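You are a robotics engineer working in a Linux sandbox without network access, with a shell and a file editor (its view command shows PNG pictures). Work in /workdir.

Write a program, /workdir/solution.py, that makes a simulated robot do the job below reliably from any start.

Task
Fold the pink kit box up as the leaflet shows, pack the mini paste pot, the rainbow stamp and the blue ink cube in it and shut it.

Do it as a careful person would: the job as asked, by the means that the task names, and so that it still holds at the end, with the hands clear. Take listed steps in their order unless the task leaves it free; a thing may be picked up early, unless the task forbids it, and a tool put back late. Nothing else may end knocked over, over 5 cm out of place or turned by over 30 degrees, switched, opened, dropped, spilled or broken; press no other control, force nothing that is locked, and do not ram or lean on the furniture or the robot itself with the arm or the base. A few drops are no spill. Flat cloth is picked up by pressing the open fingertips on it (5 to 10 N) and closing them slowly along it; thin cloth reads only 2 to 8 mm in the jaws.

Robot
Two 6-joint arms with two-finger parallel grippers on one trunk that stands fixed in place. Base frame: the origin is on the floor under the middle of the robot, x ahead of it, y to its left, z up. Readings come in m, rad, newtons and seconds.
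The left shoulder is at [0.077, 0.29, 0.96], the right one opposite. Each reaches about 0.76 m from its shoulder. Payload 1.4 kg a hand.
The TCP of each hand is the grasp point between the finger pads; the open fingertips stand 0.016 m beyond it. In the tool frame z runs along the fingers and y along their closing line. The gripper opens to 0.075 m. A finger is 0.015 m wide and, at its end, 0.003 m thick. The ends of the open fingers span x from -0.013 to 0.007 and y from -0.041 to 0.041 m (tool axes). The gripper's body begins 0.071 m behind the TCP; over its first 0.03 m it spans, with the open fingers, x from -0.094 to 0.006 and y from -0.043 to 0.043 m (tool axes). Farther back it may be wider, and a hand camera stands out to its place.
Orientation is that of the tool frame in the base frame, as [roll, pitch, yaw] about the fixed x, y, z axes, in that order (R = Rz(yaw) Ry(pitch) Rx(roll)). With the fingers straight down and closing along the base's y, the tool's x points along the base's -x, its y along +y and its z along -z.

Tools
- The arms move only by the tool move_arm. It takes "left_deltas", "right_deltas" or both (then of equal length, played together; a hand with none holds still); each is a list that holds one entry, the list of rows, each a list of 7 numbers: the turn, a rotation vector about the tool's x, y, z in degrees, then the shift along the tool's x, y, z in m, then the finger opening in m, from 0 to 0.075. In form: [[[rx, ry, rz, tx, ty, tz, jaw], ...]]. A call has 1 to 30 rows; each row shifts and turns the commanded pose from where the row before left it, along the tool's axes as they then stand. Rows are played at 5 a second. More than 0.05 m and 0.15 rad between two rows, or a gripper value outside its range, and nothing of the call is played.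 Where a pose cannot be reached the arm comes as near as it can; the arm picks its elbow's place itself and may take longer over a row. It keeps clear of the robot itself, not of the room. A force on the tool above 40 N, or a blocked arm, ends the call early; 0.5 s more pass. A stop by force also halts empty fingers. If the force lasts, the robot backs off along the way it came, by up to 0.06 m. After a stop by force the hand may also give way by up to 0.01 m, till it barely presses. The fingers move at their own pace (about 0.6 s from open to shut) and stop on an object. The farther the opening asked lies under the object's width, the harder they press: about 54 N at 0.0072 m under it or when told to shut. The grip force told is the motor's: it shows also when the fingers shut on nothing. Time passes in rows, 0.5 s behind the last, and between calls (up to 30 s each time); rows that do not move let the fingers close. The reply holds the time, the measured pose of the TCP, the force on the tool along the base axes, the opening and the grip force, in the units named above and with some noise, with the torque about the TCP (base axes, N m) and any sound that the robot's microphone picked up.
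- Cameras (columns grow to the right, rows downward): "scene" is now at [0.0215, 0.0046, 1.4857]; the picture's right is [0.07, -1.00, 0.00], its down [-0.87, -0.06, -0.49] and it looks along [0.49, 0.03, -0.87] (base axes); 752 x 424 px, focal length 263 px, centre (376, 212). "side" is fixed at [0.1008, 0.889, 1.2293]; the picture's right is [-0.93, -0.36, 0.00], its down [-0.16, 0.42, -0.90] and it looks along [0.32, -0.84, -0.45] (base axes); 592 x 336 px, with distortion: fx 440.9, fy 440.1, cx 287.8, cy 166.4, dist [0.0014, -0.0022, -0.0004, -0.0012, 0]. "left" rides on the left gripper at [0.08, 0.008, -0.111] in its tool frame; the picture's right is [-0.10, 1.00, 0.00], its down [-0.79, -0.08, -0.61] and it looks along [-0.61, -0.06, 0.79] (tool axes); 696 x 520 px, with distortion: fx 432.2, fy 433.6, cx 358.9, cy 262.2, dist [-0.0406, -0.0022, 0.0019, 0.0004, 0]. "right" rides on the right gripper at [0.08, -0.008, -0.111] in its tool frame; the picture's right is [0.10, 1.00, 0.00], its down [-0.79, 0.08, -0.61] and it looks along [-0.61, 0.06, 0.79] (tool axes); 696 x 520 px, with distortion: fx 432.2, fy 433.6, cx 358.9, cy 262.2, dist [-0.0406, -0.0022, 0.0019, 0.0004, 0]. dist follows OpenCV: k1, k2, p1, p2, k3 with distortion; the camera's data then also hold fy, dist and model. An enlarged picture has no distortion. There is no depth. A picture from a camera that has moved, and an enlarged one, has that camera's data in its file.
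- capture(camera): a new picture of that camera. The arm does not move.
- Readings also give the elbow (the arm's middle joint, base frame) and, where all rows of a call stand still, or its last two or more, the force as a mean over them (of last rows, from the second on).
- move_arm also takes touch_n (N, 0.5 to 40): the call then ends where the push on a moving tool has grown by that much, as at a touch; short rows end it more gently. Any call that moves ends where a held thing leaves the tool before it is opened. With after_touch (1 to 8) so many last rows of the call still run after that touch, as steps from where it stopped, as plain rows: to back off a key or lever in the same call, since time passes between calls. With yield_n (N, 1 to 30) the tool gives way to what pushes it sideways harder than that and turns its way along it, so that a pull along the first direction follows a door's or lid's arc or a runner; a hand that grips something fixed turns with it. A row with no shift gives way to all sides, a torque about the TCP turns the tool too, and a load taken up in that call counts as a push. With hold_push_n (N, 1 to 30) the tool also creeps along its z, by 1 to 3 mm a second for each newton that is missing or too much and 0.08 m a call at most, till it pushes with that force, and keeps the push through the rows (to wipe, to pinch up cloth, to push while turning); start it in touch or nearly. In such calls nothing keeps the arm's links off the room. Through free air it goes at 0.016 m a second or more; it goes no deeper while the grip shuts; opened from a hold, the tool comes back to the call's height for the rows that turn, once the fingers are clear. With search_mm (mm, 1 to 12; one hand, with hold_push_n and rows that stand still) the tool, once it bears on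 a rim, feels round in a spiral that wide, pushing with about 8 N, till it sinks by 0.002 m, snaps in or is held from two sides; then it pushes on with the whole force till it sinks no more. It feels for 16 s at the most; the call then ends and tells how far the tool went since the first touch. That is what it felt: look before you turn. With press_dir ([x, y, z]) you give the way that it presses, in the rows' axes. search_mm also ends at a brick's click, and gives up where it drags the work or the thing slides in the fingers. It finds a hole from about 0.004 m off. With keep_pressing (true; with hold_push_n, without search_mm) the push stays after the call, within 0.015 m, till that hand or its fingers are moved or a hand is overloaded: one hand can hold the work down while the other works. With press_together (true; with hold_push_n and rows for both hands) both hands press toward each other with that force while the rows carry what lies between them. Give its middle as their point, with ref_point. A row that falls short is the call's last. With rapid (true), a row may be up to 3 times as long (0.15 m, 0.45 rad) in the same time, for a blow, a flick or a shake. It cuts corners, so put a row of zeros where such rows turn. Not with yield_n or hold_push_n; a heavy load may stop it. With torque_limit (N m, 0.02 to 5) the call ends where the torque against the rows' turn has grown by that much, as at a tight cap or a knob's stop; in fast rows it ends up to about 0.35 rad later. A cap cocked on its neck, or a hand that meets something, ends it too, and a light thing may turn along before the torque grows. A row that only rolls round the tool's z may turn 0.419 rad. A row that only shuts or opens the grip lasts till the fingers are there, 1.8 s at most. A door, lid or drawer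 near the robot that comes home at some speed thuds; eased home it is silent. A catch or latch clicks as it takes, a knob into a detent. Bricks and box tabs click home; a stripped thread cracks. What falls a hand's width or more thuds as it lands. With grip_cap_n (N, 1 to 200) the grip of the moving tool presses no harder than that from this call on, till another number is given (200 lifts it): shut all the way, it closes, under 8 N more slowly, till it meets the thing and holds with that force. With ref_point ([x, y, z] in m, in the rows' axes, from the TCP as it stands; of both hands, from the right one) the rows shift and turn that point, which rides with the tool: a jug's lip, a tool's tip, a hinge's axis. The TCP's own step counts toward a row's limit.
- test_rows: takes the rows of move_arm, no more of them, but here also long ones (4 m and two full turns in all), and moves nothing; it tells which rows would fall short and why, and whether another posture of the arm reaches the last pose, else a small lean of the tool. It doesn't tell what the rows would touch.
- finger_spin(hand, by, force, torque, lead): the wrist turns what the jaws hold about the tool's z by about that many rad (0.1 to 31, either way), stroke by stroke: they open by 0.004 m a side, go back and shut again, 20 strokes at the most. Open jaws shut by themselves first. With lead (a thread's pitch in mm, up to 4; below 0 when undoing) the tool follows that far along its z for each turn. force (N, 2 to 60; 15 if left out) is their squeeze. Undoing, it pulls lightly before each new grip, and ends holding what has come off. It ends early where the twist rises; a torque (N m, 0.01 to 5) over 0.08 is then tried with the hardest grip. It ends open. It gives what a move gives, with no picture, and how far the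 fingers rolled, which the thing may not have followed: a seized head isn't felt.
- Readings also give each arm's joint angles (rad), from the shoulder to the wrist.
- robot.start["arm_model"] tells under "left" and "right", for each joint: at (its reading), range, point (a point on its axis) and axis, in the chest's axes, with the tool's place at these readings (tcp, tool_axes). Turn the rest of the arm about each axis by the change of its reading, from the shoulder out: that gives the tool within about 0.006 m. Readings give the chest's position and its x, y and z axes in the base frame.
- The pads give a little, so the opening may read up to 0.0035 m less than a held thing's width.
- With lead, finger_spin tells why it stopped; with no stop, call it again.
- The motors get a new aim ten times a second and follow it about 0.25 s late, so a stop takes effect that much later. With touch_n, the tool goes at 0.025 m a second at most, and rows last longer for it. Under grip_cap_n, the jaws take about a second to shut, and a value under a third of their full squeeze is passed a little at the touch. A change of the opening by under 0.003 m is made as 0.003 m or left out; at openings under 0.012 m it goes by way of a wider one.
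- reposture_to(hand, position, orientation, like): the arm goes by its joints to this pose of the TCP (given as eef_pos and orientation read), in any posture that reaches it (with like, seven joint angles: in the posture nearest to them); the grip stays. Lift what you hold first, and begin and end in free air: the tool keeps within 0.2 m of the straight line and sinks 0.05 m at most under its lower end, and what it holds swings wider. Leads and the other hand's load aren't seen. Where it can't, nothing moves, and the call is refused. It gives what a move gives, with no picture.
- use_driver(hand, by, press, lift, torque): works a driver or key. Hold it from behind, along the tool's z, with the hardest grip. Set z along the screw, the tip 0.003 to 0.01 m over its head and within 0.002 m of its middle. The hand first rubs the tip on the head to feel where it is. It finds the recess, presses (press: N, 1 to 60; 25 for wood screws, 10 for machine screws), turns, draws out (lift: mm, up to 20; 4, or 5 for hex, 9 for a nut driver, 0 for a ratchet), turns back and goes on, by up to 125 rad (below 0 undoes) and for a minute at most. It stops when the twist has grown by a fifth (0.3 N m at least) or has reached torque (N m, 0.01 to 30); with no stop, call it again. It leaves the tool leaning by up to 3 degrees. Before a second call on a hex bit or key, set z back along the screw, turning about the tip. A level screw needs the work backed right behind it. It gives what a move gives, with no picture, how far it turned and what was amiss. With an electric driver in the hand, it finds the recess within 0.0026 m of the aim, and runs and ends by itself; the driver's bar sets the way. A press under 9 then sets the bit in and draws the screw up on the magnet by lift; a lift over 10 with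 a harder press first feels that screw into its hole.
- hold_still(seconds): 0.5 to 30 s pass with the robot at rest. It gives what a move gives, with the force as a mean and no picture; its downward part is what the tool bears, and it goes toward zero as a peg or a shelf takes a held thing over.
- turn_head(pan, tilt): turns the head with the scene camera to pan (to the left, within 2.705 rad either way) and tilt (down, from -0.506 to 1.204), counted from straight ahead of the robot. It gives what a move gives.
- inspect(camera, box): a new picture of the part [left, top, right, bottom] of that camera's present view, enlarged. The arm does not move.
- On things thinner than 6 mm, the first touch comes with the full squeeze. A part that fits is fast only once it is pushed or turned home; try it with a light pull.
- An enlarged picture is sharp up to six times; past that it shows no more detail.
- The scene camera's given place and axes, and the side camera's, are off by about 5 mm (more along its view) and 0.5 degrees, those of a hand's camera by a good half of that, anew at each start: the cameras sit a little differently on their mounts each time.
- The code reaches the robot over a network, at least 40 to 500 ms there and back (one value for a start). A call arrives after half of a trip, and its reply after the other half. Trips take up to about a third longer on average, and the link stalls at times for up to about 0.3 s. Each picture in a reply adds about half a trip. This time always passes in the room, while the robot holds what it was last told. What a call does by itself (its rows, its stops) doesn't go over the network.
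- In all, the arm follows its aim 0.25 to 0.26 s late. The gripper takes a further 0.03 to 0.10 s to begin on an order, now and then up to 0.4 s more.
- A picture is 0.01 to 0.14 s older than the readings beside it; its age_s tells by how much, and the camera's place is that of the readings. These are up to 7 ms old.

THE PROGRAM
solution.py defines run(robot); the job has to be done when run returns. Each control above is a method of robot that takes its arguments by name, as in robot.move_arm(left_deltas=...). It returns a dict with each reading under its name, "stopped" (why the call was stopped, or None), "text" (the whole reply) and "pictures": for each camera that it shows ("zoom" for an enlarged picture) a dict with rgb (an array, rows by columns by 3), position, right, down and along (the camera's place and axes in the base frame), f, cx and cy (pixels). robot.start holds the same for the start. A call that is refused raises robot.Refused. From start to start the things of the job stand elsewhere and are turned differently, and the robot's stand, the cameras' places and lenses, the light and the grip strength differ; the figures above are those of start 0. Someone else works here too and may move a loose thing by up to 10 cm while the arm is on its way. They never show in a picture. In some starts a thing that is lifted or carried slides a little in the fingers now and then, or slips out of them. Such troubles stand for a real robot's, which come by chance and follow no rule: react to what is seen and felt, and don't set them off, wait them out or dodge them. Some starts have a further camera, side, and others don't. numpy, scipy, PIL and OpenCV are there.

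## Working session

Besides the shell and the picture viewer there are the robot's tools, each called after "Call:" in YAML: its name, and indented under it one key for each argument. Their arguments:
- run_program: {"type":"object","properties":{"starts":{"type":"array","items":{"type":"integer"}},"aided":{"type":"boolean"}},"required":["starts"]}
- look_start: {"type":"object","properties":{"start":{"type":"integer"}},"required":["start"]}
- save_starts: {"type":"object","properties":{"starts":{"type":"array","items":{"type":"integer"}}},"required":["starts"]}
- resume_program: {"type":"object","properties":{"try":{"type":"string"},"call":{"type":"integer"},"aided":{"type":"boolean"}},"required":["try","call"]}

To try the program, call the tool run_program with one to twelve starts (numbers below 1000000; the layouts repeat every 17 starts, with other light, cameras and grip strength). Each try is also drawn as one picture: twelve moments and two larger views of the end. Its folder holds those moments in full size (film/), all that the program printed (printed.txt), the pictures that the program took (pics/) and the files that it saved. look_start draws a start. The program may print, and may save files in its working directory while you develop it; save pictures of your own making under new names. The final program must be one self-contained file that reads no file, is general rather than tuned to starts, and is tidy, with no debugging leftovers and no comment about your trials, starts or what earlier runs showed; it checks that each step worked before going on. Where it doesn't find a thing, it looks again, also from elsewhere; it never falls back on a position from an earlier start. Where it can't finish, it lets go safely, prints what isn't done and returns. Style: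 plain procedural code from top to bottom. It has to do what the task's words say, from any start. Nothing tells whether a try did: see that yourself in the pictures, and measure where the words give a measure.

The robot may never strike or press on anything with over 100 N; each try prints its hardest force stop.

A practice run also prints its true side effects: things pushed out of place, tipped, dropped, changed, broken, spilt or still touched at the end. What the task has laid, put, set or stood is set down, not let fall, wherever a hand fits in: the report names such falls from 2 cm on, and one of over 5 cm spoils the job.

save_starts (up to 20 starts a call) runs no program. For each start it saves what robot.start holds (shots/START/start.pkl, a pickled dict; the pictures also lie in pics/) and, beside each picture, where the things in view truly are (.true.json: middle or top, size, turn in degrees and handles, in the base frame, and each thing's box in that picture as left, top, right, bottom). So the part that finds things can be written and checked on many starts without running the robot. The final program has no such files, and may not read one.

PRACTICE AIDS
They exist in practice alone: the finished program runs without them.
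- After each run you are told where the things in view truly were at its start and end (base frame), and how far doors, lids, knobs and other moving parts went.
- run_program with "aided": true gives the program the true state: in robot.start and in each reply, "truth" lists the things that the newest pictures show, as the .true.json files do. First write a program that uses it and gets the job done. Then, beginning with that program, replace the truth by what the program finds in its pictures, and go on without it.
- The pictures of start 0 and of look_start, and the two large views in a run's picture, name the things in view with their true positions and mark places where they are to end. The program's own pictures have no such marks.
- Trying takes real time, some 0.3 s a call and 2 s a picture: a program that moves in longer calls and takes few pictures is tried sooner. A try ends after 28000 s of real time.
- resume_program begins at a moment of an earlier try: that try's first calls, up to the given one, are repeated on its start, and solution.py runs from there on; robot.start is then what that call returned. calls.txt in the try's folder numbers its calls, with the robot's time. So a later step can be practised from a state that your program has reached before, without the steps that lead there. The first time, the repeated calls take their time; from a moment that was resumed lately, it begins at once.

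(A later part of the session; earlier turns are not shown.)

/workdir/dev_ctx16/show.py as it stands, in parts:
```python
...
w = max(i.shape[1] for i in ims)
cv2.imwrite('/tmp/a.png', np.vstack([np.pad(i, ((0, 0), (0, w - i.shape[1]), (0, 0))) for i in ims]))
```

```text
truly, at the end (base frame, m): pink kit box middle [0.384, 0.029, 0.739], turned 4.0 degrees; mini paste pot middle [0.352, -0.001, 0.754], turned -168.0 degrees; pink kit box inside top [0.384, 0.03, 0.74], turned 4.0 degrees; rainbow stamp middle [0.418, 0.002, 0.751], turned 5.0 degrees; blue ink cube middle [0.351, 0.059, 0.75], turned 154.0 degrees; pink kit box wall top middle [0.39, -0.054, 0.791], turned to 82.0 degrees (shut 90.0, open 0.0); pink kit box left front ear middle [0.338, -0.058, 0.765], turned to 89.6 degrees (shut 90.0, open 0.0); pink kit box front wall middle [0.39, -0.056, 0.765], turned to 89.5 degrees (shut 90.0, open 0.0); pink kit box inner wall middle [0.39, -0.051, 0.766], turned to 97.1 degrees (shut 90.0, open 0.0); pink kit box lid flap middle [0.39, -0.047, 0.763], turned to 85.8 degrees (shut 90.0, open 0.0); red ribbon reel middle [0.5, -0.37, 0.739], turned -90.0 degrees; pink kit box right front ear middle [0.442, -0.049, 0.765], turned to 89.6 degrees (shut 90.0, open 0.0); pink kit box left side middle [0.303, 0.022, 0.765], turned to 89.6 degrees (shut 90.0, open 0.0); pink kit box left lid wing middle [0.307, 0.025, 0.767], turned to 92.6 degrees (shut 90.0, open 0.0); pink kit box lid middle [0.383, 0.034, 0.788], turned to 94.1 degrees (shut 90.0, open 0.0); shut purple tin middle [0.5, 0.63, 0.74], turned -78.0 degrees
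truly, parts that move: pink kit box left side turns from 90 (shut) to 0 (open) degrees: -0 at the start, -5.3 to 143.6 on the way, 89.6 at the end; pink kit box front wall turns from 90 (shut) to 0 (open) degrees: -0 at the start, -0.1 to 90.7 on the way, 89.5 at the end; pink kit box back wall turns from 90 (shut) to 0 (open) degrees: -0 at the start, -4 to 90.5 on the way, 90.5 at the end; pink kit box left front ear turns from 90 (shut) to 0 (open) degrees: -0 at the start, -6.4 to 157.1 on the way, 89.6 at the end; pink kit box left back ear turns from 90 (shut) to 0 (open) degrees: 0 at the start, -6.6 to 172 on the way, 99.9 at the end; pink kit box wall top turns from 90 (shut) to 0 (open) degrees: -0 at the start, -0 to 89.2 on the way, 82 at the end; pink kit box right side turns from 90 (shut) to 0 (open) degrees: -0 at the start, -0 to 143.5 on the way, 89.5 at the end; pink kit box inner wall turns from 90 (shut) to 0 (open) degrees: 0 at the start, 0 to 104.9 on the way, 97.1 at the end
Trouble: the right side lies 13 mm from where it was expected

start 3086: the program ran to its end; ended at 1245 s after 678 calls; force stops 0; side effects: none; picture: runs/086_start3086/film.png
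truly, at the start (base frame, m): pink kit box middle [0.376, 0.114, 0.739], turned -3.0 degrees; mini paste pot middle [0.548, -0.171, 0.749], turned 123.0 degrees; pink kit box inside top [0.376, 0.115, 0.74], turned -3.0 degrees; rainbow stamp middle [0.556, -0.242, 0.745], turned -72.0 degrees; blue ink cube middle [0.275, -0.291, 0.748], turned 90.0 degrees; pink kit box left front ear middle [0.263, 0.008, 0.739], turned to -0.0 degrees (shut 90.0, open 0.0); pink kit box left side middle [0.269, 0.119, 0.739], turned to -0.0 degrees (shut 90.0, open 0.0); pink kit box front wall middle [0.37, 0.003, 0.739], turned to -0.0 degrees (shut 90.0, open 0.0); pink kit box wall top middle [0.369, -0.025, 0.739], turned to 0.0 degrees (shut 90.0, open 0.0); black project board middle [0.37, 0.075, 0.734], turned -88.0 degrees; pink kit box inner wall middle [0.367, -0.053, 0.739], turned to 0.0 degrees (shut 90.0, open 0.0); pink kit box left back ear middle [0.275, 0.229, 0.739], turned to 0.0 degrees (shut 90.0, open 0.0); pink kit box right front ear middle [0.477, -0.003, 0.739], turned to -0.0 degrees (shut 90.0, open 0.0); pink kit box back wall middle [0.382, 0.224, 0.739], turned to -0.0 degrees (shut 90.0, open 0.0); pink kit box right side middle [0.483, 0.108, 0.739], turned to -0.0 degrees (shut 90.0, open 0.0); pink kit box right back ear middle [0.488, 0.218, 0.739], turned to 0.0 degrees (shut 90.0, open 0.0)
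truly, at the end (base frame, m): pink kit box middle [0.381, 0.027, 0.739], turned 5.0 degrees; mini paste pot middle [0.417, 0.001, 0.754], turned 128.0 degrees; pink kit box inside top [0.381, 0.028, 0.74], turned 5.0 degrees; rainbow stamp middle [0.345, -0.005, 0.751], turned -86.0 degrees; pink kit box wall top middle [0.388, -0.055, 0.791], turned to 87.2 degrees (shut 90.0, open 0.0); pink kit box left front ear middle [0.336, -0.06, 0.765], turned to 89.6 degrees (shut 90.0, open 0.0); pink kit box front wall middle [0.388, -0.058, 0.765], turned to 89.5 degrees (shut 90.0, open 0.0); pink kit box inner wall middle [0.387, -0.053, 0.766], turned to 92.0 degrees (shut 90.0, open 0.0); pink kit box lid flap middle [0.387, -0.049, 0.763], turned to 86.0 degrees (shut 90.0, open 0.0); pink kit box right front ear middle [0.439, -0.051, 0.765], turned to 89.6 degrees (shut 90.0, open 0.0); red ribbon reel middle [0.5, -0.42, 0.739], turned -90.0 degrees; shut purple tin middle [0.5, 0.58, 0.74], turned -78.0 degrees; pink kit box left side middle [0.3, 0.02, 0.765], turned to 89.7 degrees (shut 90.0, open 0.0); pink kit box left lid wing middle [0.304, 0.022, 0.767], turned to 92.7 degrees (shut 90.0, open 0.0); pink kit box lid middle [0.38, 0.032, 0.788], turned to 93.9 degrees (shut 90.0, open 0.0); pink kit box left back ear middle [0.32, 0.104, 0.765], turned to 89.5 degrees (shut 90.0, open 0.0)
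truly, parts that move: pink kit box left front ear turns from 90 (shut) to 0 (open) degrees: -0 at the start, -6.9 to 154.4 on the way, 89.6 at the end; pink kit box left side turns from 90 (shut) to 0 (open) degrees: -0 at the start, -3.8 to 144 on the way, 89.7 at the end; pink kit box front wall turns from 90 (shut) to 0 (open) degrees: -0 at the start, -0.1 to 90.8 on the way, 89.5 at the end; pink kit box wall top turns from 90 (shut) to 0 (open) degrees: 0 at the start, 0 to 102.3 on the way, 87.2 at the end; pink kit box inner wall turns from 90 (shut) to 0 (open) degrees: 0 at the start, 0 to 106.3 on the way, 92 at the end; pink kit box left back ear turns from 90 (shut) to 0 (open) degrees: 0 at the start, -7.2 to 152.3 on the way, 89.5 at the end; pink kit box right front ear turns from 90 (shut) to 0 (open) degrees: -0 at the start, -6.9 to 151.1 on the way, 89.6 at the end; pink kit box back wall turns from 90 (shut) to 0 (open) degrees: -0 at the start, -18.1 to 90.5 on the way, 90.5 at the end
Trouble: the left hand cannot reach so far
Trouble: the inner wall has not rolled over

start 3087: the program ran to its end; ended at 1375 s after 699 calls; force stops 0; side effects: none; picture: runs/086_start3087/film.png
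truly, at the start (base frame, m): pink kit box middle [0.334, 0.187, 0.739], turned 41.0 degrees; mini paste pot middle [0.543, 0.072, 0.752], turned 113.0 degrees; pink kit box inside top [0.333, 0.188, 0.74], turned 41.0 degrees; rainbow stamp middle [0.428, -0.126, 0.748], turned -180.0 degrees; blue ink cube middle [0.587, -0.085, 0.748], turned 172.0 degrees; pink kit box back wall middle [0.261, 0.271, 0.739], turned to -0.0 degrees (shut 90.0, open 0.0); pink kit box right side middle [0.415, 0.257, 0.739], turned to -0.0 degrees (shut 90.0, open 0.0); pink kit box right back ear middle [0.343, 0.34, 0.739], turned to 0.0 degrees (shut 90.0, open 0.0); black project board middle [0.388, 0.151, 0.734], turned -45.0 degrees; pink kit box left side middle [0.253, 0.117, 0.739], turned to -0.0 degrees (shut 90.0, open 0.0); pink kit box left back ear middle [0.181, 0.201, 0.739], turned to 0.0 degrees (shut 90.0, open 0.0); pink kit box lid middle [0.192, 0.352, 0.739], turned to 0.0 degrees (shut 90.0, open 0.0); pink kit box front wall middle [0.406, 0.104, 0.739], turned to -0.0 degrees (shut 90.0, open 0.0); pink kit box right lid wing middle [0.263, 0.419, 0.739], turned to 0.0 degrees (shut 90.0, open 0.0); pink kit box right front ear middle [0.487, 0.173, 0.739], turned to -0.0 degrees (shut 90.0, open 0.0); pink kit box wall top middle [0.425, 0.082, 0.739], turned to 0.0 degrees (shut 90.0, open 0.0)
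truly, at the end (base frame, m): pink kit box middle [0.385, 0.027, 0.739], turned 5.0 degrees; mini paste pot middle [0.352, -0.007, 0.754], turned 73.0 degrees; pink kit box inside top [0.385, 0.028, 0.74], turned 5.0 degrees; rainbow stamp middle [0.342, 0.058, 0.751], turned -175.0 degrees; blue ink cube middle [0.417, -0.004, 0.75], turned -85.0 degrees; pink kit box wall top middle [0.392, -0.055, 0.791], turned to 85.0 degrees (shut 90.0, open 0.0); pink kit box left front ear middle [0.34, -0.059, 0.765], turned to 89.6 degrees (shut 90.0, open 0.0); pink kit box front wall middle [0.392, -0.057, 0.765], turned to 89.5 degrees (shut 90.0, open 0.0); pink kit box inner wall middle [0.392, -0.052, 0.766], turned to 94.2 degrees (shut 90.0, open 0.0); pink kit box lid flap middle [0.392, -0.049, 0.763], turned to 85.9 degrees (shut 90.0, open 0.0); shut purple tin middle [0.085, 0.622, 0.74], turned -33.0 degrees; pink kit box right front ear middle [0.444, -0.05, 0.765], turned to 89.6 degrees (shut 90.0, open 0.0); shut green tin middle [0.164, 0.694, 0.74], turned -40.0 degrees; pink kit box left side middle [0.304, 0.02, 0.765], turned to 89.5 degrees (shut 90.0, open 0.0); pink kit box left lid wing middle [0.309, 0.023, 0.767], turned to 93.1 degrees (shut 90.0, open 0.0); pink kit box lid middle [0.384, 0.032, 0.788], turned to 94.1 degrees (shut 90.0, open 0.0)
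truly, parts that move: pink kit box back wall turns from 90 (shut) to 0 (open) degrees: -0 at the start, -3.3 to 90.5 on the way, 90.5 at the end; pink kit box right side turns from 90 (shut) to 0 (open) degrees: -0 at the start, -0 to 143.8 on the way, 89.5 at the end; pink kit box right back ear turns from 90 (shut) to 0 (open) degrees: 0 at the start, -7 to 172 on the way, 94.4 at the end; pink kit box left side turns from 90 (shut) to 0 (open) degrees: -0 at the start, -0 to 143.2 on the way, 89.5 at the end; pink kit box left back ear turns from 90 (shut) to 0 (open) degrees: 0 at the start, -6.4 to 151.6 on the way, 90 at the end; pink kit box lid turns from 90 (shut) to 0 (open) degrees: 0 at the start, -1.6 to 94.1 on the way, 94.1 at the end; pink kit box front wall turns from 90 (shut) to 0 (open) degrees: -0 at the start, -0 to 90.9 on the way, 89.5 at the end; pink kit box right lid wing turns from 90 (shut) to 0 (open) degrees: 0 at the start, 0 to 160.5 on the way, 92.8 at the end

start 3088: the program ran to its end; ended at 1244 s after 638 calls; force stops 0; side effects: none; picture: runs/086_start3088/film.png
truly, at the start (base frame, m): pink kit box middle [0.469, 0.011, 0.739], turned 2.0 degrees; mini paste pot middle [0.448, -0.245, 0.752], turned -18.0 degrees; pink kit box inside top [0.469, 0.012, 0.74], turned 2.0 degrees; rainbow stamp middle [0.382, -0.318, 0.749], turned 5.0 degrees; blue ink cube middle [0.657, -0.296, 0.746], turned 145.0 degrees; pink kit box left side middle [0.362, 0.007, 0.739], turned to -0.0 degrees (shut 90.0, open 0.0); pink kit box left back ear middle [0.359, 0.117, 0.739], turned to 0.0 degrees (shut 90.0, open 0.0); pink kit box left front ear middle [0.367, -0.104, 0.739], turned to -0.0 degrees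 (shut 90.0, open 0.0); black project board middle [0.474, 0.023, 0.734], turned -88.0 degrees; pink kit box back wall middle [0.465, 0.122, 0.739], turned to -0.0 degrees (shut 90.0, open 0.0); pink kit box left lid wing middle [0.363, 0.229, 0.739], turned to 0.0 degrees (shut 90.0, open 0.0); pink kit box front wall middle [0.474, -0.099, 0.739], turned to -0.0 degrees (shut 90.0, open 0.0); pink kit box wall top middle [0.475, -0.128, 0.739], turned to -0.0 degrees (shut 90.0, open 0.0); pink kit box lid middle [0.461, 0.229, 0.739], turned to 0.0 degrees (shut 90.0, open 0.0); pink kit box inner wall middle [0.476, -0.156, 0.739], turned to 0.0 degrees (shut 90.0, open 0.0); pink kit box right side middle [0.576, 0.015, 0.739], turned to -0.0 degrees (shut 90.0, open 0.0)
truly, at the end (base frame, m): pink kit box middle [0.379, 0.03, 0.739], turned 5.0 degrees; mini paste pot middle [0.341, 0.063, 0.754], turned -105.0 degrees; pink kit box inside top [0.379, 0.032, 0.74], turned 5.0 degrees; rainbow stamp middle [0.347, -0.003, 0.751], turned 6.0 degrees; blue ink cube middle [0.415, 0.013, 0.75], turned -93.0 degrees; pink kit box wall top middle [0.387, -0.052, 0.791], turned to 86.6 degrees (shut 90.0, open 0.0); pink kit box left front ear middle [0.335, -0.056, 0.765], turned to 89.6 degrees (shut 90.0, open 0.0); pink kit box front wall middle [0.387, -0.054, 0.765], turned to 89.5 degrees (shut 90.0, open 0.0); pink kit box inner wall middle [0.387, -0.049, 0.766], turned to 92.6 degrees (shut 90.0, open 0.0); pink kit box lid flap middle [0.386, -0.046, 0.763], turned to 86.2 degrees (shut 90.0, open 0.0); pink kit box right front ear middle [0.439, -0.047, 0.765], turned to 89.6 degrees (shut 90.0, open 0.0); pink kit box left side middle [0.298, 0.023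, 0.765], turned to 89.8 degrees (shut 90.0, open 0.0); pink kit box left lid wing middle [0.303, 0.025, 0.767], turned to 93.2 degrees (shut 90.0, open 0.0); pink kit box lid middle [0.379, 0.035, 0.788], turned to 93.8 degrees (shut 90.0, open 0.0); pink kit box left back ear middle [0.318, 0.107, 0.765], turned to 89.5 degrees (shut 90.0, open 0.0); pink kit box back wall middle [0.371, 0.115, 0.765], turned to 88.4 degrees (shut 90.0, open 0.0)
truly, parts that move: pink kit box left side turns from 90 (shut) to 0 (open) degrees: -0 at the start, -0 to 144.3 on the way, 89.8 at the end; pink kit box left back ear turns from 90 (shut) to 0 (open) degrees: 0 at the start, -7.9 to 150 on the way, 89.5 at the end; pink kit box left front ear turns from 90 (shut) to 0 (open) degrees: -0 at the start, -7.6 to 157.6 on the way, 89.6 at the end; pink kit box back wall turns from 90 (shut) to 0 (open) degrees: -0 at the start, -0.3 to 90.5 on the way, 88.4 at the end; pink kit box left lid wing turns from 90 (shut) to 0 (open) degrees: 0 at the start, 0 to 160.4 on the way, 93.2 at the end; pink kit box front wall turns from 90 (shut) to 0 (open) degrees: -0 at the start, -0 to 90.6 on the way, 89.5 at the end; pink kit box wall top turns from 90 (shut) to 0 (open) degrees: -0 at the start, -0 to 102 on the way, 86.6 at the end; pink kit box lid turns from 90 (shut) to 0 (open) degrees: 0 at the start, -2.4 to 93.8 on the way, 93.8 at the end

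start 3089: the program ran to its end; ended at 1282 s after 686 calls; force stops 0; side effects: none; picture: runs/086_start3089/film.png
truly, at the start (base frame, m): pink kit box middle [0.413, 0.103, 0.739], turned 1.0 degrees; mini paste pot middle [0.65, -0.176, 0.748], turned -10.0 degrees; pink kit box inside top [0.413, 0.104, 0.74], turned 1.0 degrees; rainbow stamp middle [0.574, -0.135, 0.749], turned 14.0 degrees; blue ink cube middle [0.323, -0.214, 0.748], turned -120.0 degrees; pink kit box left side middle [0.306, 0.1, 0.739], turned to -0.0 degrees (shut 90.0, open 0.0); pink kit box left front ear middle [0.309, -0.011, 0.739], turned to -0.0 degrees (shut 90.0, open 0.0); pink kit box left back ear middle [0.303, 0.21, 0.739], turned to 0.0 degrees (shut 90.0, open 0.0); pink kit box front wall middle [0.415, -0.008, 0.739], turned to -0.0 degrees (shut 90.0, open 0.0); pink kit box wall top middle [0.416, -0.036, 0.739], turned to -0.0 degrees (shut 90.0, open 0.0); pink kit box inner wall middle [0.417, -0.064, 0.739], turned to 0.0 degrees (shut 90.0, open 0.0); pink kit box back wall middle [0.41, 0.214, 0.739], turned to -0.0 degrees (shut 90.0, open 0.0); black project board middle [0.471, 0.091, 0.734], turned -89.0 degrees; pink kit box right side middle [0.52, 0.106, 0.739], turned to -0.0 degrees (shut 90.0, open 0.0); pink kit box right front ear middle [0.522, -0.006, 0.739], turned to -0.0 degrees (shut 90.0, open 0.0); pink kit box left lid wing middle [0.309, 0.322, 0.739], turned to 0.0 degrees (shut 90.0, open 0.0)
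truly, at the end (base frame, m): pink kit box middle [0.378, 0.027, 0.739], turned 6.0 degrees; mini paste pot middle [0.417, 0.002, 0.754], turned -6.0 degrees; pink kit box inside top [0.378, 0.028, 0.74], turned 6.0 degrees; rainbow stamp middle [0.347, -0.007, 0.751], turned 7.0 degrees; blue ink cube middle [0.341, 0.059, 0.75], turned 156.0 degrees; pink kit box wall top middle [0.388, -0.055, 0.791], turned to 88.0 degrees (shut 90.0, open 0.0); pink kit box left front ear middle [0.336, -0.061, 0.765], turned to 89.6 degrees (shut 90.0, open 0.0); pink kit box front wall middle [0.388, -0.057, 0.765], turned to 89.5 degrees (shut 90.0, open 0.0); pink kit box inner wall middle [0.387, -0.052, 0.766], turned to 91.2 degrees (shut 90.0, open 0.0); pink kit box lid flap middle [0.387, -0.049, 0.763], turned to 86.2 degrees (shut 90.0, open 0.0); pink kit box right front ear middle [0.439, -0.049, 0.765], turned to 89.6 degrees (shut 90.0, open 0.0); pink kit box left side middle [0.298, 0.018, 0.765], turned to 89.8 degrees (shut 90.0, open 0.0); pink kit box left lid wing middle [0.302, 0.02, 0.767], turned to 92.7 degrees (shut 90.0, open 0.0); pink kit box lid middle [0.378, 0.032, 0.788], turned to 93.8 degrees (shut 90.0, open 0.0); pink kit box left back ear middle [0.316, 0.102, 0.765], turned to 91.3 degrees (shut 90.0, open 0.0); pink kit box back wall middle [0.369, 0.112, 0.765], turned to 88.4 degrees (shut 90.0, open 0.0)
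truly, parts that move: pink kit box left side turns from 90 (shut) to 0 (open) degrees: -0 at the start, -0 to 143.3 on the way, 89.8 at the end; pink kit box left front ear turns from 90 (shut) to 0 (open) degrees: -0 at the start, -6.4 to 160.3 on the way, 89.6 at the end; pink kit box left back ear turns from 90 (shut) to 0 (open) degrees: 0 at the start, -6.4 to 172 on the way, 91.3 at the end; pink kit box front wall turns from 90 (shut) to 0 (open) degrees: -0 at the start, -0 to 90.7 on the way, 89.5 at the end; pink kit box wall top turns from 90 (shut) to 0 (open) degrees: -0 at the start, -0 to 97.9 on the way, 88 at the end; pink kit box inner wall turns from 90 (shut) to 0 (open) degrees: 0 at the start, 0 to 102.9 on the way, 91.2 at the end; pink kit box back wall turns from 90 (shut) to 0 (open) degrees: -0 at the start, -2.2 to 90.7 on the way, 88.4 at the end; pink kit box right side turns from 90 (shut) to 0 (open) degrees: -0 at the start, -0 to 144.3 on the way, 89.5 at the end
```

```bash
cd /workdir; python3 - <<'E'
import glob,cv2,numpy as np
def tile(f,t):
    i=cv2.imread(f); s=min(330/i.shape[1],200/i.shape[0]); i=cv2.resize(i,None,fx=s,fy=s,interpolation=cv2.INTER_AREA); o=np.zeros((200,330,3),np.uint8); o[:i.shape[0],:i.shape[1]]=i[:200,:330]
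    cv2.putText(o,t,(3,14),0,0.5,(0,255,255),1); return o
T=[]
for r in sorted(glob.glob('runs/086_*')):
    z=sorted(glob.glob(r+'/pics/*_zoom.png')); T+=[tile(z[-6],r[-4:]+' packed'),tile(z[-1],r[-4:]+' end')]
cv2.imwrite('/tmp/a.png',np.vstack([np.hstack(T[i:i+4]) for i in range(0,20,4)]))
E
```

```text
(no output)
```

View /tmp/a.png

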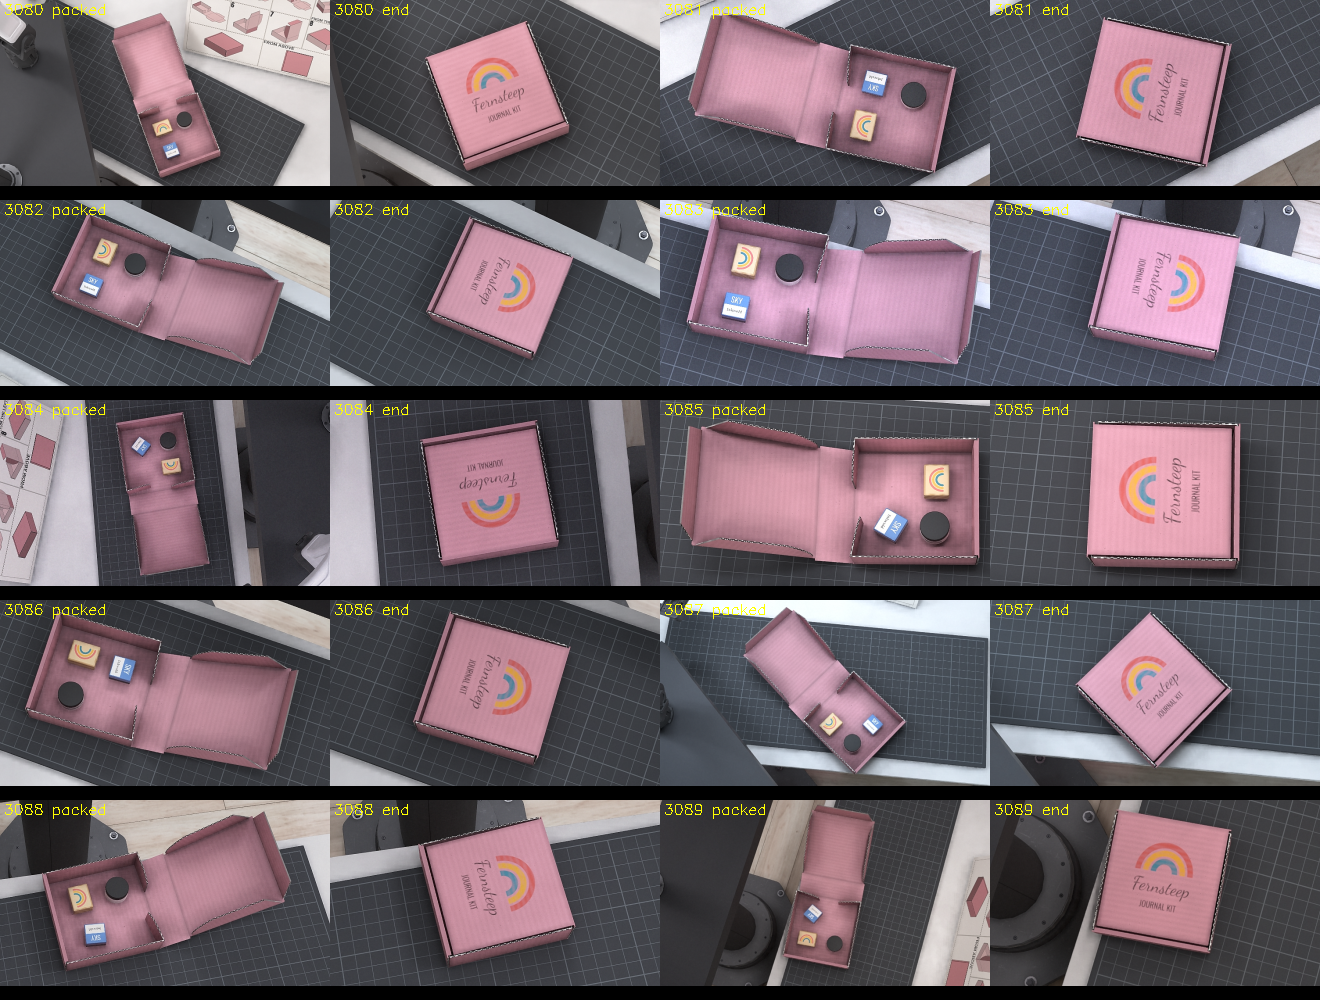

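```bash
cd /workdir; cmp solution.py keep/final_v4.py && echo same; grep -nE "note\(|rep\(|mark\(|logcall|open\(|truth|pickle|imwrite|imread|traceback|time\.|os\.|sys\." solution.py | head; grep -nE "^(import|from) " solution.py; grep -n "print(" solution.py; grep -niE "trial|earlier run|layout|start [0-9]|practice" solution.py | head; sed -n 1,24p solution.py
```

```text
same
126:    """Work through a long array a part at a time."""
28:import numpy as np, cv2
29:from scipy.optimize import least_squares
30:from scipy.spatial import KDTree
31:from scipy.spatial.distance import cdist
32:from scipy.spatial.transform import Rotation
318:        print('Trouble:', trouble)
1948:def footprint(boxes, names=PANELS):
1961:    crowded = (nearest(P[..., :2], footprint([np.eye(4)])) < 0.041).sum(1)
2066:    zone = np.vstack([footprint([between(A, B, t) for A, B in zip(way, way[1:]) for t in np.linspace(0, 1, 4)],
2068:                      footprint([tray_at(5), tray_at(20), tray_at(35)], below('back wall') + ['floor'])])
2911:        print('Not done:', '; '.join(step[0] for step in todo))
"""Fold the pink kit box as the leaflet shows, pack the paste pot, the stamp and the ink cube in it, and shut it.

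The box is modelled as flat panels on hinges. Its pose and the hinges' angles are fitted to the cameras' pictures
before and after each step, and each motion is picked from many candidates by reach and clearance. The arms are soft
and their readings are off, so they are first calibrated against the flat blank and then driven with a lead for
friction, sag and the force that they are to exert. Folded card springs back, so each crease is bent well past its
place and held there a while.

Poses are 4x4 matrices in the base frame, lengths are in metres, hinge angles in degrees and joint angles in radians.
`h` names a hand, `a` is its arm's record, `G` a pose of its tool, `B` a pose of the box and `v` a prepared picture.

All that is known about the room is kept in the dictionary S:
    B, ang      the box's pose and the angles of its hinges
    seen        the angles as the cameras last confirmed them
    locked      whether the front wall's tabs have clicked home
    board       the pose of the project board; `place` is where the box is folded on it
    things, lie the loose things' poses, and which way up each lies
    missing     the things that have to be looked for; `lost` ones may have tipped over
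    aloft       the things that were picked up and have not been set down by hand since
    carrying    whether a loose thing is in the fingers
    held        for each hand that grips the box: the panel, and the tool's pose on it
    arm         each arm's model, calibration, aim and measured state
    r, heard    the latest reply, and the sounds that the replies told of
    scene       a whole picture of the scene camera; `scene fix` corrects that camera's pose
```

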